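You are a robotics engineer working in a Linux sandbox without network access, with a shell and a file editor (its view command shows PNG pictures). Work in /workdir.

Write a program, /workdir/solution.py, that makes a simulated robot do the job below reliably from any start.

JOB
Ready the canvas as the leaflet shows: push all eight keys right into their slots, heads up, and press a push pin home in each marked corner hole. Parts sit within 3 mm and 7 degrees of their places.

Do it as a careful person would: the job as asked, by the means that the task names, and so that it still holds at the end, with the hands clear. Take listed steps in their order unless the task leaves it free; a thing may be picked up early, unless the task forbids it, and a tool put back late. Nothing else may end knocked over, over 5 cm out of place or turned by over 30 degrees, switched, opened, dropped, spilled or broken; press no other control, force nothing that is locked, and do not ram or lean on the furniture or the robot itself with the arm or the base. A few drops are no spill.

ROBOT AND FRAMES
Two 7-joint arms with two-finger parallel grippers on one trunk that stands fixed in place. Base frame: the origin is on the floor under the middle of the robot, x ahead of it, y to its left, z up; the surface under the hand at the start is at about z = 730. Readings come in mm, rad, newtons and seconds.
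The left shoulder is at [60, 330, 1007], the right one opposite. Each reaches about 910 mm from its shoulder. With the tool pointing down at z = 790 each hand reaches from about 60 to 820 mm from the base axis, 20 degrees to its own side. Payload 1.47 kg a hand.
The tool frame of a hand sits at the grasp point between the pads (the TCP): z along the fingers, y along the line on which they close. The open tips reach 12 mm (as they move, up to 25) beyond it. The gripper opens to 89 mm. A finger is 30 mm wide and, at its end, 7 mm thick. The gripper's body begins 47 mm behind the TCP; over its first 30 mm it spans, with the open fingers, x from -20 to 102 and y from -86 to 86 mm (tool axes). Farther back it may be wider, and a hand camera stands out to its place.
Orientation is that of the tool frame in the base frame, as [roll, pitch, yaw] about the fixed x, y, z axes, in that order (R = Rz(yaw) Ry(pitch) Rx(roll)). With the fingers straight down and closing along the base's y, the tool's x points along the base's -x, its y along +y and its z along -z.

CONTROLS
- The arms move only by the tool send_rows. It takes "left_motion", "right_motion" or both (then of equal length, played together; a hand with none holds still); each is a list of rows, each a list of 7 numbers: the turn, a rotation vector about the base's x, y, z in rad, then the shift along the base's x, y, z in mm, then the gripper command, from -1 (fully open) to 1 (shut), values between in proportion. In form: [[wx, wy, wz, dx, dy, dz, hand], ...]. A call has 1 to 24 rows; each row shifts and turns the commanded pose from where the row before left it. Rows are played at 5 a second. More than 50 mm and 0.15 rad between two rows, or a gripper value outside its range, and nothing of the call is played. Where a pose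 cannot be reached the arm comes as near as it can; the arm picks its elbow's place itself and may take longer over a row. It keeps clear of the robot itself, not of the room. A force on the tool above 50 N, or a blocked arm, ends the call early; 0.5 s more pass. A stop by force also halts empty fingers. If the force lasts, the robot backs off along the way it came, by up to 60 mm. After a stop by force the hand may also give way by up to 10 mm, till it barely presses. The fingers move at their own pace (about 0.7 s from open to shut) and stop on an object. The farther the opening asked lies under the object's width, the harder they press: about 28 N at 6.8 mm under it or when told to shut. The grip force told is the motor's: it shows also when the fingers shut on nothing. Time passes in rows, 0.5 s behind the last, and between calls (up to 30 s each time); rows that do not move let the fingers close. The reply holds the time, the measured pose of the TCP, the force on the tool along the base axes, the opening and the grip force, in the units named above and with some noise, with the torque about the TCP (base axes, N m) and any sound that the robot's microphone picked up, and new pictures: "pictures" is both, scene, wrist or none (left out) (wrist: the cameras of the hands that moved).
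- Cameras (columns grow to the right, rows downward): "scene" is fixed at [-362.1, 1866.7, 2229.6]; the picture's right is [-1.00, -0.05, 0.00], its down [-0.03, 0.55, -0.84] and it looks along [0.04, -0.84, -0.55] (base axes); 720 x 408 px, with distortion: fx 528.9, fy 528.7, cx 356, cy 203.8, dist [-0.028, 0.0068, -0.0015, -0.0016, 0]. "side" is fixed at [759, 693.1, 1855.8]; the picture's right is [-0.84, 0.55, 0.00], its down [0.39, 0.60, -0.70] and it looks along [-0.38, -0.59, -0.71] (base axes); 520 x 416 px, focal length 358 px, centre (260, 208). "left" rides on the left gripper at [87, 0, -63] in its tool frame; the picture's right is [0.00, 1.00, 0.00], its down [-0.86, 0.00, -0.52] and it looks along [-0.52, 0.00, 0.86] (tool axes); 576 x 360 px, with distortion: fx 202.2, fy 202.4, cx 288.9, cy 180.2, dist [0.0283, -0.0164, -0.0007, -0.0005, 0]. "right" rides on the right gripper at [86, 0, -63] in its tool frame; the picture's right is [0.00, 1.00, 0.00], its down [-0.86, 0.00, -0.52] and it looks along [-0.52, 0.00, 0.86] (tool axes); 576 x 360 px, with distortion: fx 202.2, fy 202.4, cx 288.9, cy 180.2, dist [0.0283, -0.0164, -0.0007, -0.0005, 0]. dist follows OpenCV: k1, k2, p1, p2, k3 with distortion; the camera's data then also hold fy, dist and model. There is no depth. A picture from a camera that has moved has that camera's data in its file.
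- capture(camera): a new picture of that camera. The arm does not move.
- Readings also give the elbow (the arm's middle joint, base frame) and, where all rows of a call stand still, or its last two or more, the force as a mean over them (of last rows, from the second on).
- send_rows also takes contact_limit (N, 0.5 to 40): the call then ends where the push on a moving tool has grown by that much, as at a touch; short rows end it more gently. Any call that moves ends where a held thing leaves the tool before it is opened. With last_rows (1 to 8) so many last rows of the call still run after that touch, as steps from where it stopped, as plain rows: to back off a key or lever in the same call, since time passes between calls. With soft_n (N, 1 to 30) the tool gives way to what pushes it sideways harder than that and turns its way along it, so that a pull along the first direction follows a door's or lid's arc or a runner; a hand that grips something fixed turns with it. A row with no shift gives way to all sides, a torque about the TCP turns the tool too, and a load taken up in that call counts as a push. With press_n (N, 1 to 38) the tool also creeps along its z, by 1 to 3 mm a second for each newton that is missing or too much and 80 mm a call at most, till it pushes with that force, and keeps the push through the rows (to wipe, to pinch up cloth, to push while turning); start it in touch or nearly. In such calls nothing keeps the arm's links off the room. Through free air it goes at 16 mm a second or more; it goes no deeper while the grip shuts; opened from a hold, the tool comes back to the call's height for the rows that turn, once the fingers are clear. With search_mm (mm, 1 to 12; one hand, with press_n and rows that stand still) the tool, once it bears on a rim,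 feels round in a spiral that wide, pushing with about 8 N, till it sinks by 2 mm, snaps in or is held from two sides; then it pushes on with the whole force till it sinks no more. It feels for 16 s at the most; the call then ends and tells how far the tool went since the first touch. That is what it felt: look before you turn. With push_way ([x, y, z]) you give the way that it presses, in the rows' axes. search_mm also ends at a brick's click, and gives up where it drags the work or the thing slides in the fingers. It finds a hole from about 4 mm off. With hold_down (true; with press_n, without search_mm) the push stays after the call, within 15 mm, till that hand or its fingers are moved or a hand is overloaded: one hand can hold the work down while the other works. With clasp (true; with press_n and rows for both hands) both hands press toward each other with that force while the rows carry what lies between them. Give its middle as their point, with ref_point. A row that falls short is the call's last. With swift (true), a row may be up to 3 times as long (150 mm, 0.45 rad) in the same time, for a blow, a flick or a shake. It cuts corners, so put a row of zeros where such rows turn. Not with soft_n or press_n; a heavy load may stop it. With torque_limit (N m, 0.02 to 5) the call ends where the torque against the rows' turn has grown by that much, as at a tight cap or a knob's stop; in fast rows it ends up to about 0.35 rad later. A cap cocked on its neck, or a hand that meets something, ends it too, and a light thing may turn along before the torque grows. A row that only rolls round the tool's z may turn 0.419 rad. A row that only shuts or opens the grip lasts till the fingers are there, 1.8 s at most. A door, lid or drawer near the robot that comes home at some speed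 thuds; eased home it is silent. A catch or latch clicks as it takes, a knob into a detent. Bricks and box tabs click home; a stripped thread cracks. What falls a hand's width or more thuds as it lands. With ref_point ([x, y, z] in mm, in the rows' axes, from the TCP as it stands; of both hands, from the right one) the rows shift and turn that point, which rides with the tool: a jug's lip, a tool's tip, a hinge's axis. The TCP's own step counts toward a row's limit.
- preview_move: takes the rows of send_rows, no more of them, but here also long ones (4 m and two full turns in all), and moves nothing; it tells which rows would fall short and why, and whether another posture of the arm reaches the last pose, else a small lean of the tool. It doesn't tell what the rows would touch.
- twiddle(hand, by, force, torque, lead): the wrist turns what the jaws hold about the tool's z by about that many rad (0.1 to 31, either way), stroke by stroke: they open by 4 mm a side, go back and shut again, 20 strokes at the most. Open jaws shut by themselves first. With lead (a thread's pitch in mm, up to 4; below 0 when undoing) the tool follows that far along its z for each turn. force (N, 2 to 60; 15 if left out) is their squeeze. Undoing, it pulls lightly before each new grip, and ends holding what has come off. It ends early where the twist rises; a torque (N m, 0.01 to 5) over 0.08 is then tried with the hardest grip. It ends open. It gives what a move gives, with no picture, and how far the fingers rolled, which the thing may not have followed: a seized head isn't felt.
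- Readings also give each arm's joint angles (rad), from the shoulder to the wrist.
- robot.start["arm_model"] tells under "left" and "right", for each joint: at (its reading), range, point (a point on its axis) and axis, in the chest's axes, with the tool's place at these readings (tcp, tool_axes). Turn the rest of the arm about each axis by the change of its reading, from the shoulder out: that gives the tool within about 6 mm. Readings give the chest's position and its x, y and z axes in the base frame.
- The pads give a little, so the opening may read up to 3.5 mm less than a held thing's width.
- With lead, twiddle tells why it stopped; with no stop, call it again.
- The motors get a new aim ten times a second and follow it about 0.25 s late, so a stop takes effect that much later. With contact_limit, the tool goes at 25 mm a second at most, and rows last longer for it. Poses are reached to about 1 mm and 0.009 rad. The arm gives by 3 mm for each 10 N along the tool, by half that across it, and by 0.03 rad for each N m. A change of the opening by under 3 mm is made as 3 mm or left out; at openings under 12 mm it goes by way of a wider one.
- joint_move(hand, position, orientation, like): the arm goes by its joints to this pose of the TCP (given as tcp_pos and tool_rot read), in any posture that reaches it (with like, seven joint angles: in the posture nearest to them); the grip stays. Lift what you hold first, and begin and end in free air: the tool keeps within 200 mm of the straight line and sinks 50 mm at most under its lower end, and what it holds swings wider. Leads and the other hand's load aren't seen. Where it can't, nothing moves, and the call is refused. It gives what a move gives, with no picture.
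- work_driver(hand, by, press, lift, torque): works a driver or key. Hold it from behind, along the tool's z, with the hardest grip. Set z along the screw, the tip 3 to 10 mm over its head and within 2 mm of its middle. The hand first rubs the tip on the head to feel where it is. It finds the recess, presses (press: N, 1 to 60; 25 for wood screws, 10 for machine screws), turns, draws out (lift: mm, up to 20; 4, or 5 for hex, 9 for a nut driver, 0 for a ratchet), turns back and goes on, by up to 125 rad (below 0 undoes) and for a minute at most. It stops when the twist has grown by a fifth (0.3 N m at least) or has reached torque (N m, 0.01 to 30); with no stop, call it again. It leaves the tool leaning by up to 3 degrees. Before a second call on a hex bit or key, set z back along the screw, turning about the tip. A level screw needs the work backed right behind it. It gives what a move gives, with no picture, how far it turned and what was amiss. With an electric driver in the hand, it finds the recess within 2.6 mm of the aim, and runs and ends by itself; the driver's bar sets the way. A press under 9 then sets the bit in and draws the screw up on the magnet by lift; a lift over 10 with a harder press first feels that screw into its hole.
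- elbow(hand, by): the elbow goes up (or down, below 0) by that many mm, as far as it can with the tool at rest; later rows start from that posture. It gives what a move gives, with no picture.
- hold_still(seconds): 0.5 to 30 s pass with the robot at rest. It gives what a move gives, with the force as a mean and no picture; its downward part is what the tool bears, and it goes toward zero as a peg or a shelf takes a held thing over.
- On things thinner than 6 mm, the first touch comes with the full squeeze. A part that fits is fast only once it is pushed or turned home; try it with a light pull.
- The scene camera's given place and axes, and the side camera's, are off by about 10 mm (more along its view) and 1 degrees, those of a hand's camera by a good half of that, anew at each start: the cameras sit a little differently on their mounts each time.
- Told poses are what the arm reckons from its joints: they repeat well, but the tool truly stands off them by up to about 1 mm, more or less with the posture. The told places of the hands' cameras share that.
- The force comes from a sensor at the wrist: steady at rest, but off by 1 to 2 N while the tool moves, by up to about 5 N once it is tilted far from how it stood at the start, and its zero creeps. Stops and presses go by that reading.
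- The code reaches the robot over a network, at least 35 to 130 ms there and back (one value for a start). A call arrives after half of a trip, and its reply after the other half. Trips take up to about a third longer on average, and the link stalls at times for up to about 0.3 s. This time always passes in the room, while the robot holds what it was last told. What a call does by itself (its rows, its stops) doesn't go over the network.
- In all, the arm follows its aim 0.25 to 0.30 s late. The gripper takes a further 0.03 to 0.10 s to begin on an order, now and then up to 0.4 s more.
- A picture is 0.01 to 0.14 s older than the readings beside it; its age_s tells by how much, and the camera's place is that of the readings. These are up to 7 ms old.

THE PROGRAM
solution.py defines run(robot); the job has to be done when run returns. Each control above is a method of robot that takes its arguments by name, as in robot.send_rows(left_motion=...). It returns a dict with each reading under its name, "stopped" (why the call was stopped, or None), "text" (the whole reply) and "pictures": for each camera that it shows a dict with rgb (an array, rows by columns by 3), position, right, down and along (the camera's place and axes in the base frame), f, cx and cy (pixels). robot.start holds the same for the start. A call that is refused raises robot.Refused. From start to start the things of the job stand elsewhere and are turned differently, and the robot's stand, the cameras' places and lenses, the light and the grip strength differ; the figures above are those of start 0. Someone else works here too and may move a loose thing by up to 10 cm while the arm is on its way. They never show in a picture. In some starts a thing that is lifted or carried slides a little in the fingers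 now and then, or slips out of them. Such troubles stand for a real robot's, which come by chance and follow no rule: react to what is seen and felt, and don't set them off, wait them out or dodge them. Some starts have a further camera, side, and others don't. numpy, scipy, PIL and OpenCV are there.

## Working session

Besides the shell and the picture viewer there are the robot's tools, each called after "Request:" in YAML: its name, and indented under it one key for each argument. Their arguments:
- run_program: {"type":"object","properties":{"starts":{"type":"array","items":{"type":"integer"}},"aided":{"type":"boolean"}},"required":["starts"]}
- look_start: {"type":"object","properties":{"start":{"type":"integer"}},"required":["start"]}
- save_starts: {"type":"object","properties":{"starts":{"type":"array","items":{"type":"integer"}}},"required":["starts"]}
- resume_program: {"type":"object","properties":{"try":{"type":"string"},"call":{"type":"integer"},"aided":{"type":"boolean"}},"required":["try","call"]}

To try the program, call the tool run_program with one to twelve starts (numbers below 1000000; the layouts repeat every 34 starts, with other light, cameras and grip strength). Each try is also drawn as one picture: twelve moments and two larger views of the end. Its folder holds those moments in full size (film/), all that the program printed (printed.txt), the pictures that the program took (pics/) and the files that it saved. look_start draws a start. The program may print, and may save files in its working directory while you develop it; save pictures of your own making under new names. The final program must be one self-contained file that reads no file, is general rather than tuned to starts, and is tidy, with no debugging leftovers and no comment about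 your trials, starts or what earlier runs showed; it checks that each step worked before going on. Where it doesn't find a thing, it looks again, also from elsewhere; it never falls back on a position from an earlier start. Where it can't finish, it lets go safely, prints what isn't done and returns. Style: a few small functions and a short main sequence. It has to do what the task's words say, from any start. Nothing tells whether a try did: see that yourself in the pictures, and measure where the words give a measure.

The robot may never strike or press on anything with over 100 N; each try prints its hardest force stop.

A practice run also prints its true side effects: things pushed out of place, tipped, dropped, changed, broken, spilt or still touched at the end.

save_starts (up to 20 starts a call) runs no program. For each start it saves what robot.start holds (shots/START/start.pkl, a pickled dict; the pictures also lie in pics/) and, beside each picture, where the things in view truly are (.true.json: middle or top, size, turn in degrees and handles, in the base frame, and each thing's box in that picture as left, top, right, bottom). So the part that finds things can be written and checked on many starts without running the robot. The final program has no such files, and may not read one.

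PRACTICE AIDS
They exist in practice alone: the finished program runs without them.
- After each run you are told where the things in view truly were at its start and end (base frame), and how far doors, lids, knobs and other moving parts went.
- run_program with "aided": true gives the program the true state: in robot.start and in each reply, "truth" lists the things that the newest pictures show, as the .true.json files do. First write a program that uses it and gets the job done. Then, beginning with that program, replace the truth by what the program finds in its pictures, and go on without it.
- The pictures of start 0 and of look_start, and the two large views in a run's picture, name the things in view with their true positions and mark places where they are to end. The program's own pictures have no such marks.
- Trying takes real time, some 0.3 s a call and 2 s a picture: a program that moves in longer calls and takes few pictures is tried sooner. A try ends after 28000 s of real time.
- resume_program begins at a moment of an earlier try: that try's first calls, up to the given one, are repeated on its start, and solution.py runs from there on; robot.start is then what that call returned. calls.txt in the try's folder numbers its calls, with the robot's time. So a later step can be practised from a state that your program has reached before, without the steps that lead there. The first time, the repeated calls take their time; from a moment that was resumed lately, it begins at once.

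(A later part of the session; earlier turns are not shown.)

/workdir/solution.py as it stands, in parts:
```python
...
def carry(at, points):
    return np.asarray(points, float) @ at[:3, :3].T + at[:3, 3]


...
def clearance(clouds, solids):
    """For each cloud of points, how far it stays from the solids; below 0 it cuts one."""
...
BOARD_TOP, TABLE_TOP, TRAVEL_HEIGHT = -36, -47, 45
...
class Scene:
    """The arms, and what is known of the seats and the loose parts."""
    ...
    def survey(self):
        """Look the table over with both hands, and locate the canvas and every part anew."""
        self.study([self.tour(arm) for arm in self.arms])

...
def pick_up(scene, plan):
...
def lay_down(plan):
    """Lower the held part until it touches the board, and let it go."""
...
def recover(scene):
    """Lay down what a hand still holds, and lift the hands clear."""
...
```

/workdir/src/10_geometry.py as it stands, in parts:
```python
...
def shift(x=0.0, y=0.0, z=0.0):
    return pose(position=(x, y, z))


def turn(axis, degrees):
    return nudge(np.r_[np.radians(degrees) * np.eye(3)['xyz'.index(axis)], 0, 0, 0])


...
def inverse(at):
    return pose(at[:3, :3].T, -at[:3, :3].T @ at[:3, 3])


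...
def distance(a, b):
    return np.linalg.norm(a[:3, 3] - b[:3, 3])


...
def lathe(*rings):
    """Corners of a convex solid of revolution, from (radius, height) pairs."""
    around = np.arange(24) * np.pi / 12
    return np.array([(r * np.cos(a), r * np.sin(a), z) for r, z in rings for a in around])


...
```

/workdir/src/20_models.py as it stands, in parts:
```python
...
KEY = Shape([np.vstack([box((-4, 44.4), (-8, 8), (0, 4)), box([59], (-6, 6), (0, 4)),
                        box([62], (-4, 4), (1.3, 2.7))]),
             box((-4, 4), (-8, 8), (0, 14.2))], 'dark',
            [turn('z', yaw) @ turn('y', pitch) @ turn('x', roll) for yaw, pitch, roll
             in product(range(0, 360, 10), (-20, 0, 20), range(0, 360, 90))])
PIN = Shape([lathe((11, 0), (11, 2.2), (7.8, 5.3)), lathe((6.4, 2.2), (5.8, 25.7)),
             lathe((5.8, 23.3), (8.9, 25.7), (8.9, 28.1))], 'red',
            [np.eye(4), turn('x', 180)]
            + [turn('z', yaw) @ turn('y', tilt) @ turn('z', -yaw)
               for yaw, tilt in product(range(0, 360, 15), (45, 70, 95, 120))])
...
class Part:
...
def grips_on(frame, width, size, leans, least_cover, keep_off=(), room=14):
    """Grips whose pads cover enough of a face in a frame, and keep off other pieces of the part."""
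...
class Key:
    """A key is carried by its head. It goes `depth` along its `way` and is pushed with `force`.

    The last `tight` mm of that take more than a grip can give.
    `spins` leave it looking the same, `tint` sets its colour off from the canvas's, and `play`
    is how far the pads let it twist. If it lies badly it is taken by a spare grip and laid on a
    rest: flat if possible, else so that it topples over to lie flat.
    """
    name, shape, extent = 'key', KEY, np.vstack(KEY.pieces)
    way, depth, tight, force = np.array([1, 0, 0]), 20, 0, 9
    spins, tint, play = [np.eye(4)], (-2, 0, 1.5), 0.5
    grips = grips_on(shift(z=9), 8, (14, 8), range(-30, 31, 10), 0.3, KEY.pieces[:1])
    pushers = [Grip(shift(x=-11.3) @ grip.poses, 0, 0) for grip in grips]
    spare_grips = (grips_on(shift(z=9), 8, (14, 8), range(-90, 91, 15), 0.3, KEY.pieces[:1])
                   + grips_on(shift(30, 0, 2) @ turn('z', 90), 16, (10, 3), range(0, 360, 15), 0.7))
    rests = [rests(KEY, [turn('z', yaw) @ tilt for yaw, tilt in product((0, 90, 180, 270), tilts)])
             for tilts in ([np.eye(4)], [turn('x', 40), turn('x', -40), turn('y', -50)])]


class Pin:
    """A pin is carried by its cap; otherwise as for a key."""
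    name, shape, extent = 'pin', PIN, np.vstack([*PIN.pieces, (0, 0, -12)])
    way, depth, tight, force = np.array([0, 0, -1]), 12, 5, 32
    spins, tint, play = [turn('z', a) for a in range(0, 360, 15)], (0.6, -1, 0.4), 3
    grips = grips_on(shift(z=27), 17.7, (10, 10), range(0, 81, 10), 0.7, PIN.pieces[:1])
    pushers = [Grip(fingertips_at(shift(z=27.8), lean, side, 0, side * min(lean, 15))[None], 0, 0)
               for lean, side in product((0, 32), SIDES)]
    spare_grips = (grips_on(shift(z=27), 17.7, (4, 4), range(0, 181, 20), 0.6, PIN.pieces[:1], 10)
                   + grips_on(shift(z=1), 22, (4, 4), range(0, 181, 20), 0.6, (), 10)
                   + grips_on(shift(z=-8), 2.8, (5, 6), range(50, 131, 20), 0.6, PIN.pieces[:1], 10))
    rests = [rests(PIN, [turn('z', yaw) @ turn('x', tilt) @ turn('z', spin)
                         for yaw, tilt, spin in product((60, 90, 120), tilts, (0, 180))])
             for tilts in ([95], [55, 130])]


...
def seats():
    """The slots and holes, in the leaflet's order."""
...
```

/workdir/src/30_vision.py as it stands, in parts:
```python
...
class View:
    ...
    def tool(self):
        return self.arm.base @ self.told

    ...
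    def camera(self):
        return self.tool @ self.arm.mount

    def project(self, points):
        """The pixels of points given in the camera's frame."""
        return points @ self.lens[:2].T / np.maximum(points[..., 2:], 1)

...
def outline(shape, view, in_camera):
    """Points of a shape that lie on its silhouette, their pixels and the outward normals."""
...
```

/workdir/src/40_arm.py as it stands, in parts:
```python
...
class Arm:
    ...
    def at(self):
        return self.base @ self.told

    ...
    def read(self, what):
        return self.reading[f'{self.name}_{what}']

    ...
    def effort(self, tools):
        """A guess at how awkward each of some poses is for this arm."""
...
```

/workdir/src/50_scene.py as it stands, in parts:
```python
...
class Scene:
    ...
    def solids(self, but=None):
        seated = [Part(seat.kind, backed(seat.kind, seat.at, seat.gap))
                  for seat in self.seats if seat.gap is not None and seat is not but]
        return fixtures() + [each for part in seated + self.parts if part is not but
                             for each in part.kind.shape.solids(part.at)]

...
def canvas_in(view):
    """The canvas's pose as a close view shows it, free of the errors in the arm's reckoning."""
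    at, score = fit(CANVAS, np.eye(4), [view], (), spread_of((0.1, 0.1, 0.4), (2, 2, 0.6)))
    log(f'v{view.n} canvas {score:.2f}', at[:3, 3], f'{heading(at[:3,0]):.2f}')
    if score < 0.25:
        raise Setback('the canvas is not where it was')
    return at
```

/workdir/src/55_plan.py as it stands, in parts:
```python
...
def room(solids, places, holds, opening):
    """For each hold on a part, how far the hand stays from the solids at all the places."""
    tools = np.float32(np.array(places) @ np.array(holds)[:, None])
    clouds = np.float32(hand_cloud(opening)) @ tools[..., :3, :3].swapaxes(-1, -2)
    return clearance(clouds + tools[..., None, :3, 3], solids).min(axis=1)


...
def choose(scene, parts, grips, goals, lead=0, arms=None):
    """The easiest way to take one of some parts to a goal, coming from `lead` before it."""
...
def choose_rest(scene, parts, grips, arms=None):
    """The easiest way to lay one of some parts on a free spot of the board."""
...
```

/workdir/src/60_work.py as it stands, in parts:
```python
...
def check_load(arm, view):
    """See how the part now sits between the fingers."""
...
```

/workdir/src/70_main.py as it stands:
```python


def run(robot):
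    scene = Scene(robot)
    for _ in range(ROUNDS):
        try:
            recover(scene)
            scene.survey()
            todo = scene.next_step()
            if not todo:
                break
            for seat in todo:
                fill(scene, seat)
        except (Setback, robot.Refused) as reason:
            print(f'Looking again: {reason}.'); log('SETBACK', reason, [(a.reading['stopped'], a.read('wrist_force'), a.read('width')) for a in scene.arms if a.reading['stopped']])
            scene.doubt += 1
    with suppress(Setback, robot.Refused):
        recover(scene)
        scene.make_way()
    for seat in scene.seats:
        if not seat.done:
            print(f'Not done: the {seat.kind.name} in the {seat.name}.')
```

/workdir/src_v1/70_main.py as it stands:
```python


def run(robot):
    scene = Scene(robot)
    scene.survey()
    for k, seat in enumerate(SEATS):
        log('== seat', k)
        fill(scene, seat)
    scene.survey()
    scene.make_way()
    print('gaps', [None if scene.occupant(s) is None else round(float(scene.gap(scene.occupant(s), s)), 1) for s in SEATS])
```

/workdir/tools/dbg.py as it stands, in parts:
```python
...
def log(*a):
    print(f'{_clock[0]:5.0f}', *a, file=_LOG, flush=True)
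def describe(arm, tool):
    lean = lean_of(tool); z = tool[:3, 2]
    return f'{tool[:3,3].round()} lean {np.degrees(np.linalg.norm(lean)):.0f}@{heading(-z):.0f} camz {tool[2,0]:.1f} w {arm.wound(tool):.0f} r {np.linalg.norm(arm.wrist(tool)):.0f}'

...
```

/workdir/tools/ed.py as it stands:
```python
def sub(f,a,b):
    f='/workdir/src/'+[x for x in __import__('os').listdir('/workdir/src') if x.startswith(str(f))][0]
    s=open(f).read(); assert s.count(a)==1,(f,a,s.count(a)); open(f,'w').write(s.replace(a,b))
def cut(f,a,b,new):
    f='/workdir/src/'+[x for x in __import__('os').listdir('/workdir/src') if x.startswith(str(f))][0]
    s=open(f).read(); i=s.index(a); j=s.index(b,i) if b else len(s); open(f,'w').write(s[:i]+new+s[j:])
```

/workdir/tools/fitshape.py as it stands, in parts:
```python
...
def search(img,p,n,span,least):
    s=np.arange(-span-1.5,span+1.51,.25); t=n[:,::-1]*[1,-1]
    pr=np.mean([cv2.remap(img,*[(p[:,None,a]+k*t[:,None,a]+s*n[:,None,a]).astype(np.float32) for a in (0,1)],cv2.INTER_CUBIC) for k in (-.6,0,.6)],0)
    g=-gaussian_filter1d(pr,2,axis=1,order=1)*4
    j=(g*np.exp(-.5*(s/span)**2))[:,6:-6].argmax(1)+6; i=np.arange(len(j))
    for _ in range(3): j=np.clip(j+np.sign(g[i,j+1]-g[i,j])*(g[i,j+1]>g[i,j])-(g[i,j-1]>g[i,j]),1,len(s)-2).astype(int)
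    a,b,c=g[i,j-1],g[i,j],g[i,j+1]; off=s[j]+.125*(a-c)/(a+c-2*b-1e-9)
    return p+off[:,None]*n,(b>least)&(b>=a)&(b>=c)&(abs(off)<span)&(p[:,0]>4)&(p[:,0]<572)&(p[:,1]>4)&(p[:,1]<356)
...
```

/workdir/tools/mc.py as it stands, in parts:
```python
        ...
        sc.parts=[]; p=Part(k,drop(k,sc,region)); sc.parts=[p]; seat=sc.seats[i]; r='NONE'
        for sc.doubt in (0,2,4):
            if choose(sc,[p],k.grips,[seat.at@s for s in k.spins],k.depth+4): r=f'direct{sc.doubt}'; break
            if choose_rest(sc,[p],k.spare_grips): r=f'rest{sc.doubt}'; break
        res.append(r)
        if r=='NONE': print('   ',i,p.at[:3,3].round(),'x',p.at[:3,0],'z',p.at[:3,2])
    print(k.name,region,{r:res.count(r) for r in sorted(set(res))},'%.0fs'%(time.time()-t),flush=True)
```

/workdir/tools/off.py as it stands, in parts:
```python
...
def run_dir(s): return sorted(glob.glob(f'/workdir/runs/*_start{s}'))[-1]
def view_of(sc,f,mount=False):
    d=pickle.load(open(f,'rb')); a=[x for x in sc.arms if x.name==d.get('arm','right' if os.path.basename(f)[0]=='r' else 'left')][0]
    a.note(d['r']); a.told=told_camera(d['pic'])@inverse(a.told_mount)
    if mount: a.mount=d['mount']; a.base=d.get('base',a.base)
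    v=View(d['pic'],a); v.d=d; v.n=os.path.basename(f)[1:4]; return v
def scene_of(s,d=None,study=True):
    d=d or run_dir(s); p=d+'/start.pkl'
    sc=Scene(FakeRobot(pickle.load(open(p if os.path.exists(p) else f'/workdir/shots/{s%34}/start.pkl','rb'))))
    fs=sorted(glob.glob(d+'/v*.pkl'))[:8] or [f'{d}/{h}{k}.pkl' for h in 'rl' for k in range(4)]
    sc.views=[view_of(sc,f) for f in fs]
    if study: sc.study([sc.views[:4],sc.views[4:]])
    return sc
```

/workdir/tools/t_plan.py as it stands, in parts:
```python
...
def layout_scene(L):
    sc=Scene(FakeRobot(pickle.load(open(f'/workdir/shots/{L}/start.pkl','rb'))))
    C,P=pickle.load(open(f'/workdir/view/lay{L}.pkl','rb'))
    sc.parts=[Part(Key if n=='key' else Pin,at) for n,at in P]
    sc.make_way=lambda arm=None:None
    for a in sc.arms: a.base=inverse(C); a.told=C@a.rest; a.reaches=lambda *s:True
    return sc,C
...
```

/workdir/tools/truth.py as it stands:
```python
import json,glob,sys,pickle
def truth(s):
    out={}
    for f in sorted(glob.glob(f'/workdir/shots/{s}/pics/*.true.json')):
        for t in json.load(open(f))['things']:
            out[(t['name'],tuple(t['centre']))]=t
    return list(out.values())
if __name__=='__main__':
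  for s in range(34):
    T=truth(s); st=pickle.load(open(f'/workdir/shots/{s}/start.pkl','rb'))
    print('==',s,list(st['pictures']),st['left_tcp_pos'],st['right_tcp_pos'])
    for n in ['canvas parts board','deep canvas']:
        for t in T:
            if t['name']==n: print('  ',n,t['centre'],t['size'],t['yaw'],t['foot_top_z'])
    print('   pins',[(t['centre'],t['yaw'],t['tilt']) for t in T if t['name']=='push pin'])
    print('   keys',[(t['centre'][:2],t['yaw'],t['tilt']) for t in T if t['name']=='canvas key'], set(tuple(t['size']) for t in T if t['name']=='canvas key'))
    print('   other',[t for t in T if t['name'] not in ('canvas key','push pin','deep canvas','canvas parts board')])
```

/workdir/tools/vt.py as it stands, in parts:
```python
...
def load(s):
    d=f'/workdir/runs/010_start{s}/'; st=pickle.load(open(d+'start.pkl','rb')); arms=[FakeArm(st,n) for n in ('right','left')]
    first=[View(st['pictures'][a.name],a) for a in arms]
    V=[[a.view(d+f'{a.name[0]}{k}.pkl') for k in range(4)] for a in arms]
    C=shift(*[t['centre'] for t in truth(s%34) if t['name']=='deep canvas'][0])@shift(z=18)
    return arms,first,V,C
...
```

```bash
cd /workdir; cat > /tmp/e.py <<'E'
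exec(open('/workdir/tools/ed.py').read())
cut(20,'''    spare_grips = (grips_on(shift(z=9)''','''

class Pin''','''    spare_grips = grips_on(shift(z=9), 8, (14, 8), range(-90, 91, 15), 0.3, KEY.pieces[:1]) + [
        grip for x, (roll, width) in product((18, 40), ((0, 16), (90, 4)))
        for grip in grips_on(shift(x, 0, 2) @ turn('x', roll) @ turn('z', 90), width, (10, 3),
                             range(0, 360, 15), 0.7, KEY.pieces[1:], 10)]
    rests = [rests(KEY, [turn('z', yaw) @ turn(*tilt)
                         for yaw, tilt in product(range(0, 360, 90), tilts)])
             for tilts in ([('x', 0)], [('x', 40), ('x', -40), ('y', -50)],
                           [('x', 60), ('x', -60), ('y', -70)], [('y', 170)])]
''')
E
python3 /tmp/e.py; export OMP_NUM_THREADS=1; sed -i "s/for k,region in .*/for k,region in [({'k':Key,'p':Pin}[a[0]],a[1:]) for a in args[2:]]:/" tools/mc.py; time python3 -c "exec(open('tools/off.py').read()); print(len(Key.spare_grips))"; timeout 550 python3 tools/mc.py 0 40 kboard kwell
```

```text
189
key board {'direct0': 11, 'rest0': 28, 'rest2': 1} 34s
key well {'direct0': 8, 'rest0': 28, 'rest4': 4} 52s
real	0m4.130s
user	0m3.991s
sys	0m0.078s
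```

```bash
cd /workdir; python3 - <<'E'
s=open('tools/mc.py').read()
a=s.index("        for sc.doubt in"); b=s.index("        res.append")
s=s[:a]+'''        p0=p.at; r=''
        for step in range(4):
            for sc.doubt in (0,2,4):
                plan=choose(sc,[p],k.grips,[seat.at@s for s in k.spins],k.depth+4)
                if plan: r+='D'; break
                plan=choose_rest(sc,[p],k.spare_grips)
                if plan:
                    tier=[any(g is plan.goal or np.allclose(g,plan.goal) for g in t) for t in k.rests].index(True); r+=str(tier)+('' if not sc.doubt else '*')
                    p.at=plan.goal if tier in (0,3) else min(k.rests[0],key=lambda g:distance(g,plan.goal)+100*np.linalg.norm(g[:2,0]-plan.goal[:2,0])); break
            if not plan: r+='N'
            if r[-1] in 'DN': break
        p.at=p0
'''+s[b:].replace("r=='NONE'","r[-1]!='D'").replace("print('   ',i","print('   ',r,i")
open('tools/mc.py','w').write(s)
E
export OMP_NUM_THREADS=1; (timeout 550 python3 tools/mc.py 0 40 kboard kwell > /tmp/a.txt &  timeout 550 python3 tools/mc.py 1 40 pboard pwell > /tmp/b.txt; wait); cat /tmp/a.txt /tmp/b.txt
```

```text
    3333 0 [ -77. -234.  -21.] x [-0.37 -0.91 -0.17] z [ 0.06  0.15 -0.99]
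    3333 5 [-49. 249. -21.] x [-0.36  0.92 -0.17] z [ 0.06 -0.15 -0.99]
    3333 3 [-186.  233.  -21.] x [ 0.97 -0.2  -0.17] z [-0.16  0.03 -0.99]
    3333 0 [-147.  302.  -21.] x [ 0.95 -0.26 -0.17] z [-0.16  0.04 -0.99]
    3333 1 [  19. -310.  -21.] x [ 0.97  0.17 -0.17] z [-0.16 -0.03 -0.99]
    3333 4 [-187.  -86.  -21.] x [ 0.47 -0.86 -0.17] z [-0.08  0.14 -0.99]
    3333 2 [  4. 293. -21.] x [ 0.38 -0.91 -0.17] z [-0.06  0.15 -0.99]
    3333 7 [-118. -230.  -21.] x [ 0.63 -0.76 -0.17] z [-0.11  0.13 -0.99]
    3333 0 [ -22. -196.  -21.] x [-0.91 -0.37 -0.17] z [ 0.15  0.06 -0.99]
    3333 6 [-169. -275.  -21.] x [ 0.69  0.71 -0.17] z [-0.11 -0.12 -0.99]
    3333 1 [ -46. -215.  -21.] x [-0.66 -0.74 -0.17] z [ 0.11  0.12 -0.99]
    3333 4 [ -0. 265. -21.] x [-0.79 -0.59 -0.17] z [ 0.13  0.1  -0.99]
    3*333 7 [-165.  133.  -21.] x [ 0.71 -0.69 -0.17] z [-0.12  0.11 -0.99]
    3333 2 [ 14. 206. -21.] x [ 0.63  0.76 -0.17] z [-0.11 -0.13 -0.99]
key board {'0D': 7, '1D': 2, '2D': 6, '3*333': 1, '3333': 13, 'D': 11} 97s
    3333 6 [ -9.  17. -17.] x [ 0.02 -0.99 -0.17] z [-0.    0.17 -0.99]
    3*333 6 [ 13.  37. -17.] x [ 0.57  0.81 -0.17] z [-0.1  -0.13 -0.99]
    3333 3 [ 20.  43. -17.] x [-0.01 -0.99 -0.17] z [ 0.    0.17 -0.99]
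    3333 7 [-33.  63. -17.] x [ 0.98 -0.06 -0.17] z [-0.16  0.01 -0.99]
    3333 4 [-46.  15. -17.] x [ 0.17 -0.97 -0.17] z [-0.03  0.16 -0.99]
    3333 0 [-26.   2. -17.] x [ 0.67 -0.73 -0.17] z [-0.11  0.12 -0.99]
    3333 2 [ 16.  31. -17.] x [-0.74  0.65 -0.17] z [ 0.12 -0.11 -0.99]
key well {'0*D': 2, '0D': 2, '1*D': 1, '2D': 20, '3*333': 1, '3333': 6, 'D': 8} 80s
    N 9 [-114.  -50.  -25.] x [1.   0.04 0.  ] z [ 0.04 -1.   -0.09]
pin board {'0*D': 1, '00D': 1, '0D': 8, 'D': 29, 'N': 1} 62s
    N 9 [-57.  25. -21.] x [-0.98  0.21  0.  ] z [ 0.21  0.97 -0.09]
    N 10 [ 43.  63. -21.] x [0.7  0.72 0.  ] z [ 0.71 -0.7  -0.09]
    N 8 [-42. -49. -21.] x [-0.7  -0.72  0.  ] z [-0.71  0.7  -0.09]
pin well {'0*D': 2, '0D': 16, 'D': 19, 'N': 3} 108s
```

```bash
cd /workdir; cat > /tmp/t.py <<'E'
import sys
exec(open('/workdir/tools/t_plan.py').read())
sc,C=layout_scene(0); sc.parts=[]
st=Key.rests[3][2]; print(st[:3,3],st[:3,0])
goals=[g for g in Key.rests[2] if g[2,0]>.9]; print(len(goals),goals[0][:3,3])
for gi,g in enumerate(Key.spare_grips):
    if g.width!=16: continue
    es=[a.effort((st@g.poses[0])[None])[0] for a in sc.arms]; eg=[a.effort(np.array(goals)@g.poses[0]) for a in sc.arms]
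    k=int(np.argmin(es))
    if es[k]<40 and eg[k].min()<60:
        j=eg[k].argmin(); r1=room(sc.solids(),[st],g.poses,g.opening); r2=room(sc.solids(),[goals[j]],g.poses,g.opening)
        print(gi,'%.1f %.1f'%(es[k],eg[k].min()),describe(sc.arms[k],st@g.poses[0]),'|',describe(sc.arms[k],goals[j]@g.poses[0]),'%.1f %.1f %.1f'%(r1.max(),r2.max(),np.minimum(r1,r2).max()))
E
python3 /tmp/t.py
```

```text
[-30.   235.   -21.32] [-0.98  0.   -0.17]
24 [-90.   235.   -32.24]
36 10.4 5.2 [-62. 235. -23.] lean 70@-180 camz -0.9 w 115 r 668 | [ -90. -249.   -3.] lean 50@-90 camz 0.8 w 100 r 494 -32.4 15.9 -32.4
37 10.3 5.2 [-62. 235. -23.] lean 70@180 camz 0.9 w -65 r 668 | [ -90. -249.   -3.] lean 50@-90 camz -0.8 w -80 r 494 3.6 0.8 -7.7
38 8.3 7.3 [-64. 235. -22.] lean 55@-180 camz -0.8 w 117 r 668 | [ -90. -251.   -2.] lean 65@-90 camz 0.9 w 105 r 512 -30.2 16.0 -30.2
39 8.2 7.3 [-63. 235. -23.] lean 55@180 camz 0.8 w -63 r 669 | [ -90. -250.   -3.] lean 65@-90 camz -0.9 w -75 r 512 3.0 -26.2 -26.2
40 8.0 9.8 [-62. 235. -18.] lean 40@-180 camz -0.6 w 121 r 684 | [ -90. -254.   -6.] lean 80@-90 camz 1.0 w 107 r 538 -3.1 -4.7 -11.3
41 5.5 9.9 [-62. 235. -19.] lean 40@180 camz 0.6 w 12 r 363 | [-90. 253.  -6.] lean 80@90 camz -1.0 w 69 r 550 3.7 -28.8 -28.8
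109 9.8 5.2 [-84. 235. -27.] lean 70@-180 camz -0.9 w 113 r 661 | [ -90. -257.   17.] lean 50@-90 camz 0.8 w 101 r 492 -28.8 36.5 -28.8
110 9.8 5.2 [-84. 235. -27.] lean 70@180 camz 0.9 w -67 r 661 | [ -90. -257.   17.] lean 50@-90 camz -0.8 w -79 r 492 -0.2 20.7 -0.2
111 7.8 7.2 [-82. 235. -23.] lean 55@-180 camz -0.8 w 116 r 660 | [ -90. -260.   14.] lean 65@-90 camz 0.9 w 106 r 510 -25.2 36.6 -25.2
112 7.7 7.2 [-82. 235. -23.] lean 55@180 camz 0.8 w -64 r 660 | [ -90. -260.   14.] lean 65@-90 camz -0.9 w -74 r 510 -0.8 -5.5 -11.9
113 7.3 9.8 [-79. 235. -19.] lean 40@-180 camz -0.6 w 120 r 676 | [ -90. -262.    9.] lean 80@-90 camz 1.0 w 108 r 535 -4.5 16.0 -4.5
114 5.4 9.9 [-79. 235. -19.] lean 40@180 camz 0.6 w 13 r 346 | [-90. 262.   9.] lean 80@90 camz -1.0 w 68 r 548 -0.1 -28.7 -28.7
```

```bash
cd /workdir; sed -i "s/\[('x', 60), ('x', -60), ('y', -70)\]/[('x', 60), ('x', -60), ('y', 70)]/" src/20_models.py; export OMP_NUM_THREADS=1; (timeout 550 python3 tools/mc.py 0 40 kboard > /tmp/a.txt &  timeout 550 python3 tools/mc.py 0 40 kwell > /tmp/b.txt; wait); cat /tmp/a.txt /tmp/b.txt; cat tools/m_pins.py; cat tools/build.sh
```

```text
key board {'0D': 7, '1D': 2, '2*D': 1, '2D': 14, '32D': 5, 'D': 11} 32s
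    N 4 [-70.  68. -24.] x [ 0.4  -0.92  0.  ] z [0.92 0.4  0.  ]
    N 0 [-63. -18. -17.] x [ 0.12  0.98 -0.17] z [-0.02 -0.16 -0.99]
    N 6 [ 54. -52. -24.] x [0.05 1.   0.  ] z [ 1.   -0.05  0.  ]
    3333 7 [ 11. -58. -17.] x [-0.91 -0.37 -0.17] z [ 0.15  0.06 -0.99]
    N 2 [ 52.  -5. -24.] x [-0.79  0.61  0.  ] z [0.61 0.79 0.  ]
key well {'0*D': 3, '0D': 1, '2*D': 4, '2D': 15, '32D': 6, '332D': 3, '3333': 1, 'D': 3, 'N': 4} 115s


def run(robot):
    scene = Scene(robot)
    for _ in range(3):
        try:
            scene.survey()
            todo = [seat for seat in scene.seats[8:] if not seat.done and seat.failures < 5]
            if not todo:
                break
            for seat in todo:
                fill(scene, seat)
        except (Setback, robot.Refused) as reason:
            log('SETBACK', reason)
            scene.doubt += 1
            recover(scene)
    scene.make_way()
    print([seat.gap for seat in scene.seats[8:]])
cd /workdir; cat src/[1-6]*.py tools/dbg.py ${1:-src/70_main.py} > solution.py; cd /tmp && python3 -c "exec(open('/workdir/solution.py').read())"
```

```bash
cd /workdir; cat > tools/m_drop.py <<'E'


def mess(scene):
    rng = np.random.default_rng(int(abs(scene.arms[0].base[1, 3]) * 1000))
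    done = []
    for kind, tilts, region, hover in ((Key, [('y', 115)], 'board', 0), (Key, [('x', 80), ('x', -80)], 'well', 25),
                                (Key, [('y', 120), ('x', 140)], 'any', 30), (Pin, [('x', 0), ('x', 90)], 'well', 45), (Key, [('x', 0), ('x', 30)], 'any', 70)):
        goals = []
        for _ in range(40):
            at = turn('z', rng.uniform(0, 360)) @ turn(*tilts[rng.integers(len(tilts))])
            well = region == 'well' or region == 'any' and rng.random() < 0.3
            x, y = (rng.uniform(-30, 30), rng.uniform(-50, 50)) if well else (rng.uniform(-100, 80), rng.choice([-1, 1]) * rng.uniform(160, 300))
            at = shift(x, y, BOARD_TOP + 4 * well + hover - carry(at, kind.extent)[:, 2].min()) @ at
            if clearance(carry(at, kind.extent)[None], scene.solids())[0] > -0.5 and all(distance(at, p.at) > 45 for p in scene.parts):
                goals.append(at)
        try:
            plan = choose(scene, [p for p in scene.parts if p.kind is kind], kind.spare_grips, goals)
            if plan:
                pick_up(scene, plan); lay_down(plan)
        except Setback as e:
            log('MESS', e); recover(scene)
    log('MESSED')


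def run(robot):
    scene = Scene(robot)
    scene.survey(); mess(scene)
E
sed -n '/for _ in range(ROUNDS)/,$p' src/70_main.py | sed 's/range(ROUNDS)/range(12)/' >> tools/m_drop.py; bash tools/build.sh tools/m_drop.py; tail -22 solution.py | cut -c1-120
```

```text
def run(robot):
    scene = Scene(robot)
    scene.survey(); mess(scene)
    for _ in range(12):
        try:
            recover(scene)
            scene.survey()
            todo = scene.next_step()
            if not todo:
                break
            for seat in todo:
                fill(scene, seat)
        except (Setback, robot.Refused) as reason:
            print(f'Looking again: {reason}.'); log('SETBACK', reason, [(a.reading['stopped'], a.read('wrist_force'), a.
            scene.doubt += 1
    with suppress(Setback, robot.Refused):
        recover(scene)
        scene.make_way()
    for seat in scene.seats:
        if not seat.done:
            print(f'Not done: the {seat.kind.name} in the {seat.name}.')
```

Request:
run_program:
  starts: [116,117,118,119]

```text
start 116: the program ran to its end; ended at 1009 s after 718 calls; force stops 0; side effects: none; picture: runs/018_start116/film.png
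truly, at the start (base frame, mm): canvas key middle [501.0, 283.0, 748.0], turned -94.0 degrees; canvas key middle [501.0, -143.0, 748.0], turned 93.0 degrees; canvas key middle [554.0, 283.0, 748.0], turned -85.0 degrees; canvas key middle [554.0, -143.0, 748.0], turned 88.0 degrees; canvas key middle [611.0, 283.0, 748.0], turned -94.0 degrees; canvas key middle [611.0, -143.0, 748.0], turned 93.0 degrees; canvas key middle [664.0, 283.0, 748.0], turned -85.0 degrees; canvas key middle [664.0, -143.0, 748.0], turned 88.0 degrees; push pin middle [406.0, 202.0, 740.0], turned -171.0 degrees; push pin middle [475.0, 100.0, 764.0], turned -90.0 degrees; push pin middle [475.0, 40.0, 764.0], turned -90.0 degrees; push pin middle [441.0, -21.0, 751.0], turned -134.0 degrees; deep canvas middle [630.0, 70.0, 759.0], turned -90.0 degrees; canvas parts board middle [600.0, 70.0, 743.0], turned -90.0 degrees
truly, at the end (base frame, mm): canvas key middle [688.0, 153.0, 763.0], turned 0.0 degrees; canvas key middle [688.0, -15.0, 763.0], turned 0.0 degrees; canvas key middle [571.0, 154.0, 763.0], turned 180.0 degrees; canvas key middle [572.0, -15.0, 763.0], turned -180.0 degrees; canvas key middle [689.0, -15.0, 769.0], turned -89.0 degrees; canvas key middle [571.0, 153.0, 769.0], turned 90.0 degrees; canvas key middle [688.0, 153.0, 769.0], turned 90.0 degrees; canvas key middle [572.0, -15.0, 769.0], turned -90.0 degrees; push pin middle [543.0, 181.0, 785.0], turned -155.0 degrees; push pin middle [716.0, -43.0, 785.0], turned -108.0 degrees; push pin middle [716.0, 181.0, 785.0], turned -70.0 degrees; push pin middle [543.0, -43.0, 785.0], turned -92.0 degrees; purple poured coaster middle [665.0, -655.0, 734.0], turned -86.0 degrees
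Looking again: the grip on a key failed.

start 117: the program ran to its end; ended at 1122 s after 746 calls; force stops 0; side effects: none; picture: runs/018_start117/film.png
truly, at the start (base frame, mm): canvas key middle [551.0, 233.0, 748.0], turned -94.0 degrees; canvas key middle [551.0, -193.0, 748.0], turned 93.0 degrees; canvas key middle [604.0, 233.0, 748.0], turned -85.0 degrees; canvas key middle [604.0, -193.0, 748.0], turned 88.0 degrees; canvas key middle [661.0, 233.0, 748.0], turned -94.0 degrees; canvas key middle [661.0, -193.0, 748.0], turned 93.0 degrees; canvas key middle [714.0, 233.0, 748.0], turned -85.0 degrees; canvas key middle [714.0, -193.0, 748.0], turned 88.0 degrees; push pin middle [474.0, 147.0, 743.0], turned -171.0 degrees; push pin middle [525.0, 50.0, 764.0], turned -90.0 degrees; push pin middle [525.0, -10.0, 764.0], turned -90.0 degrees; push pin middle [503.0, -98.0, 752.0], turned -172.0 degrees; canvas parts board middle [650.0, 20.0, 743.0], turned -90.0 degrees; deep canvas middle [680.0, 20.0, 759.0], turned -90.0 degrees
truly, at the end (base frame, mm): canvas key middle [620.0, -65.0, 769.0], turned -90.0 degrees; canvas key middle [738.0, -65.0, 763.0], turned 0.0 degrees; canvas key middle [738.0, 104.0, 763.0], turned 0.0 degrees; canvas key middle [621.0, -64.0, 763.0], turned -180.0 degrees; canvas key middle [621.0, 103.0, 763.0], turned 180.0 degrees; canvas key middle [738.0, 103.0, 769.0], turned 90.0 degrees; canvas key middle [738.0, -65.0, 769.0], turned -90.0 degrees; canvas key middle [621.0, 103.0, 769.0], turned 90.0 degrees; push pin middle [593.0, 131.0, 785.0], turned 135.0 degrees; push pin middle [593.0, -93.0, 785.0], turned 3.0 degrees; push pin middle [766.0, 131.0, 785.0], turned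 -77.0 degrees; push pin middle [766.0, -93.0, 785.0], turned -85.0 degrees
Looking again: a key is not where it was.
Looking again: a key is not where it was.

start 118: the program ran to its end; ended at 880 s after 600 calls; force stops 0; side effects: none; picture: runs/018_start118/film.png
truly, at the start (base frame, mm): canvas key middle [401.0, 183.0, 748.0], turned -94.0 degrees; canvas key middle [401.0, -243.0, 748.0], turned 93.0 degrees; canvas key middle [454.0, 183.0, 748.0], turned -85.0 degrees; canvas key middle [454.0, -243.0, 748.0], turned 88.0 degrees; canvas key middle [511.0, 183.0, 748.0], turned -94.0 degrees; canvas key middle [511.0, -243.0, 748.0], turned 93.0 degrees; canvas key middle [564.0, 183.0, 748.0], turned -85.0 degrees; canvas key middle [564.0, -243.0, 748.0], turned 88.0 degrees; push pin middle [344.0, 56.0, 751.0], turned -176.0 degrees; push pin middle [375.0, 0.0, 764.0], turned -90.0 degrees; push pin middle [325.0, -73.0, 743.0], turned -171.0 degrees; push pin middle [370.0, -180.0, 751.0], turned -45.0 degrees; deep canvas middle [530.0, -30.0, 759.0], turned -90.0 degrees; canvas parts board middle [500.0, -30.0, 743.0], turned -90.0 degrees
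truly, at the end (base frame, mm): canvas key middle [472.0, -115.0, 769.0], turned -90.0 degrees; canvas key middle [588.0, -115.0, 763.0], turned 0.0 degrees; canvas key middle [588.0, 53.0, 763.0], turned 1.0 degrees; canvas key middle [471.0, -114.0, 763.0], turned -179.0 degrees; canvas key middle [471.0, 53.0, 763.0], turned 180.0 degrees; canvas key middle [589.0, 53.0, 769.0], turned 90.0 degrees; canvas key middle [589.0, -115.0, 769.0], turned -90.0 degrees; canvas key middle [472.0, 53.0, 769.0], turned 91.0 degrees; push pin middle [616.0, -143.0, 785.0], turned -117.0 degrees; push pin middle [616.0, 81.0, 785.0], turned -78.0 degrees; push pin middle [443.0, 81.0, 785.0], turned -168.0 degrees; push pin middle [443.0, -143.0, 785.0], turned -97.0 degrees; purple poured coaster middle [565.0, -755.0, 734.0], turned -86.0 degrees

start 119: the program ran to its end; ended at 1176 s after 880 calls; force stops 0; side effects: none; picture: runs/018_start119/film.png
truly, at the start (base frame, mm): canvas key middle [401.0, 333.0, 748.0], turned -94.0 degrees; canvas key middle [401.0, -93.0, 748.0], turned 93.0 degrees; canvas key middle [454.0, 333.0, 748.0], turned -85.0 degrees; canvas key middle [455.0, -93.0, 748.0], turned 88.0 degrees; canvas key middle [511.0, 333.0, 748.0], turned -94.0 degrees; canvas key middle [511.0, -93.0, 748.0], turned 93.0 degrees; canvas key middle [564.0, 333.0, 748.0], turned -85.0 degrees; canvas key middle [565.0, -93.0, 748.0], turned 88.0 degrees; push pin middle [365.0, 266.0, 751.0], turned 137.0 degrees; push pin middle [375.0, 150.0, 764.0], turned -90.0 degrees; push pin middle [375.0, 90.0, 764.0], turned -90.0 degrees; push pin middle [377.0, -3.0, 751.0], turned -95.0 degrees; deep canvas middle [530.0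, 120.0, 759.0], turned -90.0 degrees; canvas parts board middle [500.0, 120.0, 743.0], turned -90.0 degrees; canvas leaflet middle [808.0, 39.0, 863.0], turned -92.0 degrees
truly, at the end (base frame, mm): canvas key middle [588.0, 204.0, 763.0], turned 0.0 degrees; canvas key middle [471.0, 37.0, 763.0], turned 180.0 degrees; canvas key middle [471.0, 37.0, 769.0], turned -90.0 degrees; canvas key middle [472.0, 205.0, 769.0], turned 90.0 degrees; canvas key middle [472.0, 204.0, 763.0], turned 179.0 degrees; canvas key middle [588.0, 36.0, 763.0], turned 0.0 degrees; canvas key middle [588.0, 36.0, 769.0], turned -90.0 degrees; canvas key middle [589.0, 204.0, 769.0], turned 90.0 degrees; push pin middle [616.0, 8.0, 785.0], turned 150.0 degrees; push pin middle [617.0, 232.0, 785.0], turned -122.0 degrees; push pin middle [444.0, 233.0, 785.0], turned -72.0 degrees; push pin middle [443.0, 9.0, 785.0], turned -168.0 degrees; purple poured coaster middle [565.0, -605.0, 734.0], turned -86.0 degrees; yellow poured coaster middle [725.0, -615.0, 734.0], turned -97.0 degrees
Looking again: the grip on a key failed.
Looking again: the pin does not go in.
```

```bash
cd /workdir; for s in 116 117 118 119; do echo "#### $s"; awk '/MESSED/{m=1} m' runs/018_start$s/log.txt | grep -E "gaps|SETBACK|laid|PLAN .* key (16|4) |PLAN .* pin (22|2.8) |held up" | cut -c1-150 | sed 's/gaps.*loose/loose/'; done; grep -B3 "not where" runs/018_start117/log.txt | cut -c1-170; grep -B34 "does not go in" runs/018_start119/log.txt | cut -c1-150
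```

```text
#### 116
  188 loose ppppkkkkkkk
  377 loose ppppkkkk
  393 SETBACK the grip on a key failed []
  444 loose ppppkkkk
  650 loose pppp
  707 PLAN left pin 22 [-225.  138.  -19.] lean 8@120 camz 0.1 w -66 r 342 -> [-86. 235.  -8.] lean 5@180 camz 0.1 w 3 r 463 risk 0.0
  736 laid [-0.48 -0.12  0.36] [-0.5, 0.1, 0.3]
  794 PLAN left pin 22 [-1. 39. -2.] lean 10@159 camz 0.1 w 67 r 567 -> [-89. 235.  -6.] lean 5@180 camz 0.1 w 3 r 461 risk 0.1
  816 laid [ 0.31 -0.08  1.85] [-0.3, 0.3, 0.1]
  880 PLAN right pin 2.8 [-198.  -67.   -9.] lean 5@-86 camz -0.1 w -106 r 484 -> [-104. -227.   -9.] lean 5@-30 camz -0.1 w -49 r 510 risk 0.5
  904 laid [0.8  0.14 0.29] [0.1, 0.2, 0.9]
  999 loose 
#### 117
  188 loose ppppkkkkkkk
  382 loose ppppkkkk
  510 PLAN right key 4 [ 7. 24. -4.] lean 15@138 camz -0.3 w 103 r 713 -> [ -98. -256.    5.] lean 76@-85 camz 0.9 w 90 r 585 risk 0.6
  538 laid [ 0.3  -0.1   0.38] [0.0, 0.0, 0.5]
  543 SETBACK a key is not where it was []
  589 loose pppp
  637 laid [ 0.16 -0.39  0.43] [-0.1, -0.2, 0.8]
  642 SETBACK a key is not where it was []
  695 loose ppp
  787 loose ppp
  964 PLAN left pin 22 [-28.  14.  -1.] lean 17@173 camz -0.2 w -124 r 593 -> [-91. 234.  -3.] lean 15@30 camz -0.3 w 34 r 585 risk 0.3
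  997 laid [-0.22  0.12  0.61] [0.0, 0.9, 0.9]
 1112 loose 
#### 118
  147 loose ppppkkkkkkkk
  338 loose ppppkkk
  545 loose pp
  737 PLAN right pin 22 [-155. -141.   -5.] lean 17@-91 camz -0.3 w -129 r 326 -> [ -92. -234.   -5.] lean 15@-30 camz -0.3 w -34 r 435 risk 0.1
  769 laid [ 0.33 -0.08 -0.36] [0.0, 0.6, 0.2]
  869 loose 
#### 119
  174 loose ppppkkkkkk
  257 SETBACK the grip on a key failed []
  313 loose ppppkkkk
  437 loose ppppkkkk
  638 loose ppp
  884 SETBACK the pin does not go in []
  896 laid [ 0.38 -0.44  0.31] [-0.2, 0.4, 0.3]
  947 loose pp
 1028 PLAN right pin 2.8 [-175. -113.   -5.] lean 7@-52 camz -0.1 w -72 r 443 -> [-104. -227.   -6.] lean 5@-30 camz -0.1 w -59 r 439 risk 0.6
 1051 laid [ 0.22 -0.03  2.61] [0.1, 0.5, 0.1]
 1165 loose 
  523 gripped 4.1 [ 0.5  -0.44 -0.22] [-0.3, -0.2, -0.1]
  538 laid [ 0.3  -0.1   0.38] [0.0, 0.0, 0.5]
  543 v42 refit key 0.00 [0. 0. 0.]
  543 SETBACK a key is not where it was []
--
  624 gripped 8.1 [ 1.33 -0.63  0.59] [1.2, -0.3, 3.7]
  637 laid [ 0.16 -0.39  0.43] [-0.1, -0.2, 0.8]
  642 v52 refit key 0.41 [-0.76 -5.53  0.14]
  642 SETBACK a key is not where it was []
  741 PLAN left pin 17.7 [-157.  167.   -7.] lean 15@58 camz -0.3 w 67 r 347 -> [  67. -117.   29.] lean 80@-165 camz 1.0 w 67 r 520 risk 1.2
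  744 v66 refit pin 1.00 [ 0.95  0.34 -0.22]
  751 gripped 17.7 [-0.41 -0.19  0.39] [-1.7, -0.4, 3.7]
  760 v67 canvas 0.79 [-0.76 -0.28 -0.27] 0.12
  760 load 0.90 rot [-0.04 -0.22  0.52] mid [-0.38  0.04 -0.45] 89 89 86
  766 touch [ 0.46  1.   12.09] [-0.3, 1.5, 1.1] 17.7 STOP 
  771 touch [-0.09  0.64 12.31] [-0.2, 1.9, 1.5] 17.7 STOP 
  775 touch [ 0.05  0.64 11.93] [-0.2, 1.4, 1.1] 17.7 STOP 
  779 touch [-0.19  0.23 11.82] [-0.9, 1.0, 0.6] 17.7 STOP 
  783 touch [ 0.69 -0.42 11.72] [-0.6, 1.0, 0.8] 17.7 STOP 
  788 touch [ 0.23 -0.09 11.69] [-0.6, 1.8, 1.2] 17.7 STOP 
  792 touch [ 0.55  0.53 11.95] [-0.2, 1.2, 0.9] 17.7 STOP 
  797 v68 canvas 0.79 [-0.16  0.13 -0.02] 0.22
  797 load 0.87 rot [-0.25  0.25 -0.49] mid [-0.05  0.03  0.03] 87 87 87
  804 touch [ 0.94 -0.29 11.84] [-0.5, 0.7, 0.5] 17.7 STOP 
  808 touch [ 0.73  0.96 11.92] [-0.7, 1.0, 0.6] 17.7 STOP 
  812 touch [-0.15  0.04 12.02] [-0.6, 1.1, 0.7] 17.7 STOP 
  816 touch [ 0.16  0.74 11.82] [-0.4, 0.8, 0.5] 17.7 STOP 
  821 touch [ 0.13 -0.35 11.97] [-0.6, 1.1, 1.3] 17.7 STOP 
  825 touch [ 0.35 -0.17 10.63] [-0.2, 1.6, 1.6] 17.7 STOP 
  830 touch [ 0.27  0.75 11.86] [-0.7, 1.5, 0.5] 17.7 STOP 
  835 v69 canvas 0.78 [-0.16  0.32 -0.07] 0.26
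  835 load 0.97 rot [ 0.21 -1.3  -0.22] mid [ 0.09 -0.01 -0.21] 96 93 89
  841 touch [ 0.82 -0.15 12.87] [-0.5, 1.0, 0.8] 17.7 STOP 
  846 touch [ 0.34  0.44 12.47] [-0.9, 1.3, 2.2] 17.7 STOP 
  850 touch [ 0.69  0.74 10.41] [-0.3, 1.1, 1.3] 17.7 STOP 
  854 press [ 1.12  0.9  10.33] [-3.3, 2.5, 10.8] 17.7  
  856 unload [-0.85 -0.36 10.47] [-0.8, 0.8, 2.7] 17.7  
  860 touch [ 0.49 -0.12 10.64] [-0.2, 0.8, 0.7] 17.7 STOP 
  865 touch [-0.89  0.09 11.98] [-0.4, 1.5, 3.2] 17.7 STOP 
  870 touch [ 0.15  0.38 11.37] [-0.3, 1.4, 0.8] 17.7 STOP 
  874 touch [ 0.52  0.55 10.36] [-0.5, 1.3, 0.8] 17.7 STOP 
  878 press [ 0.92  0.27 10.43] [-2.6, 0.9, 10.2] 17.7  
  879 unload [-0.48 -0.24 10.45] [-0.5, 0.7, 2.5] 17.7  
  884 SETBACK the pin does not go in []
```

```bash
cd /workdir; sed -n '/^def draw/,$p' tools/vt.py | head -20; cat > /tmp/t.py <<'E'
exec(open('/workdir/tools/off.py').read())
log=lambda *a:None
ims=[]
for s,n,si in ((119,67,10),(119,69,10),(114,61,10),(79,None,10))[:3]:
    d=run_dir(s); sc=scene_of(s,d,False); v=view_of(sc,f'{d}/v{n:03}.pkl',True)
    C=canvas_in(v); a=v.arm; a.load=Part(Pin,v.d['load'][1]); check_load(a,v)
    hole=C@sc.seats[si].at; K=8
    c=v.project(carry(inverse(v.camera),hole[:3,3]+(0,0,25))).round().astype(int)
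    x0,y0=c[0]-28,c[1]-50; crop=v.rgb[y0:y0+100,x0:x0+56]; im=cv2.resize(crop,None,fx=K,fy=K,interpolation=cv2.INTER_CUBIC)[...,::-1].copy()
    def dot(P,col,r=1):
        for p in v.project(carry(inverse(v.camera),P)): cv2.circle(im,tuple(np.int32((p-(x0,y0)+.5)*K)),r,col,-1)
    dot(carry(hole,lathe((5.5,0))),(0,255,0)); dot(hole[None,:3,3],(0,255,0),2)
    P=v.tool@a.load.at; dot(carry(P,[(0,0,-12),(0,0,-6)]),(255,255,0),2); pts,_,_=outline(PIN,v,inverse(v.camera)@P); dot(carry(P,pts),(255,255,0))
    ims.append(im); print(P[:3,3],P[:3,2],v.camera[:3,3])
cv2.imwrite('/workdir/view/a.png',np.hstack(ims))
E
python3 /tmp/t.py
```

```text
def draw(items,out='a',scale=2,size=None,cols=2):
    ims=[]
    for v,shapes in items:
        O=[(outline(sh,v,inverse(v.camera)@at),inverse(v.camera)@at) for sh,at in shapes]; P=[o[1] for o,_ in O]
        if size: c=np.vstack(P).mean(0); M=np.array([[scale,0,size[0]/2-scale*c[0]],[0,scale,size[1]/2-scale*c[1]]]); S=size
        else: M=np.array([[scale,0,0],[0,scale,0.]]); S=(int(576*scale),int(360*scale))
        im=cv2.warpAffine(v.rgb,M,S,flags=cv2.INTER_CUBIC); im=(255*(im/255)**.8).astype(np.uint8)
        for (p3,p,_),T in O:
            for q,ok in zip(p,v.shows(carry(T,p3))): cv2.circle(im,tuple(np.clip(M@np.r_[q,1],-1e4,1e4).round().astype(int)),1,(0,255,0) if ok else (0,160,255),-1)
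        ims.append(im[...,::-1])
    ims+=[ims[0]*0]*(-len(ims)%cols); cv2.imwrite(f'/workdir/view/{out}.png',np.vstack([np.hstack(ims[i:i+cols]) for i in range(0,len(ims),cols)]))
[  85.61 -112.63   66.33] [ 0.   -0.01  1.  ] [  20.1  -127.13  192.28]
[  85.43 -113.7    66.72] [0.02 0.01 1.  ] [  21.   -127.94  192.88]
[  86.31 -112.01   63.84] [-0.03 -0.02  1.  ] [  22.14 -128.62  187.25]
```

View /workdir/view/a.png

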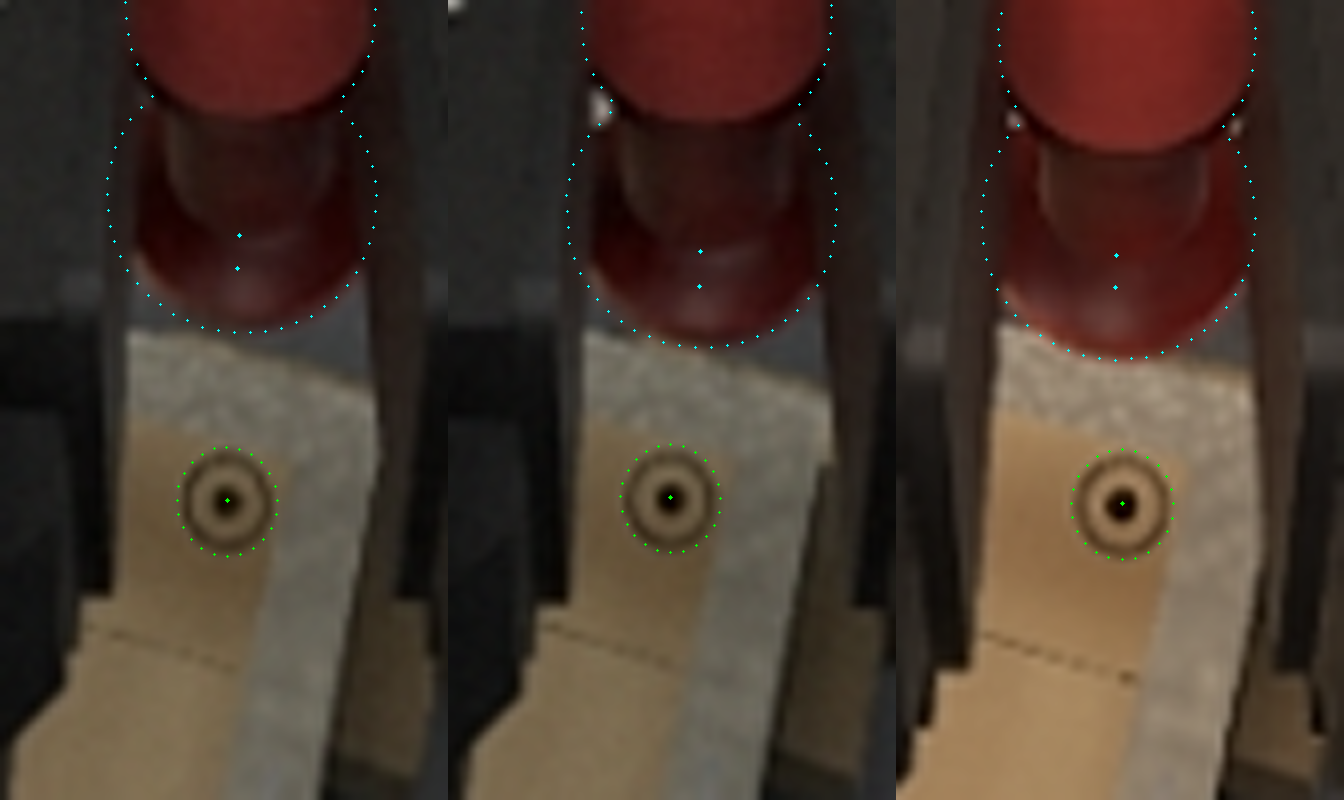

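```bash
cd /workdir; cat > tools/pecks.py <<'E'
import sys,glob,re,numpy as np, matplotlib
E
cat > tools/pecks.py <<'E'
import sys,glob,re,numpy as np,cv2
A=np.radians([270,90,210,30,330,150]); D=np.vstack([(0,0),-np.c_[np.cos(A),np.sin(A)]])
rows=[]
for f in sorted(glob.glob(f'/workdir/runs/{sys.argv[1]}/log.txt')):
    cur=None
    for l in open(f):
        l=re.sub(r'\s+',' ',l).replace('[ ','[').replace(' ]',']'); w=l.split()
        if w[1]=='PLAN':
            cur=None
            if w[3]=='pin' and w[4]=='17.7':
                m=re.search(r'-> .*lean (\d+)@(\S+) camz (\S+)',l); cur=dict(s=f.split('_start')[1].split('/')[0],t=w[0],arm=w[2][0],lean=int(m[1]),az=int(m[2]),camz=float(m[3]),r=-1,k=0,P=[]); rows.append(cur)
        elif cur is not None:
            if w[1]=='load': cur['r']+=1; cur['k']=0
            elif w[1]=='touch':
                v=[float(x) for x in re.findall(r'-?\d+\.\d*',l)[:3]]; cur['P'].append([*(D[cur['k']]*(1.5+cur['r'])+v[:2]),0]); cur['k']+=1
            elif w[1]=='press' and float(re.findall(r'-?\d+\.\d*',l)[2])<8.5: cur['P'][-1][2]=1
rows=[r for r in rows if r['P']]
groups=[('low',lambda r:r['lean']<=30),('mid up',lambda r:30<r['lean']<=60 and r['camz']>0),('cam down',lambda r:r['lean']>30 and r['camz']<0),('high',lambda r:r['lean']>60)]
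im=np.full((400,1600,3),255,np.uint8)
for g,(n,t) in enumerate(groups):
    R=[r for r in rows if t(r)]; print(n,len(R),'first time',sum(r['P'][0][2] for r in R),'pecks',[len(r['P']) for r in R if len(r['P'])>1])
    for k in range(1,5): cv2.circle(im,(400*g+200,200),40*k,(200,200,200),1)
    cv2.putText(im,n,(400*g+5,20),0,.6,(0,0,0))
    for r in R:
        for i,(x,y,ok) in enumerate(r['P']):
            if ok or i==0: cv2.circle(im,(int(400*g+200+40*x),int(200-40*y)),4,((0,160,0) if i==0 else (255,0,0)) if ok else (0,0,255),-1)
cv2.imwrite('/workdir/view/a.png',im)
E
python3 tools/pecks.py '01[4-8]*'
```

```text
low 55 first time 45 pecks [4, 3, 3, 5, 3, 3, 3, 2, 3, 3]
mid up 16 first time 11 pecks [21, 2, 8, 2, 6]
cam down 7 first time 6 pecks [3]
high 40 first time 27 pecks [2, 3, 2, 5, 2, 2, 2, 6, 4, 2, 7, 2, 21]
```

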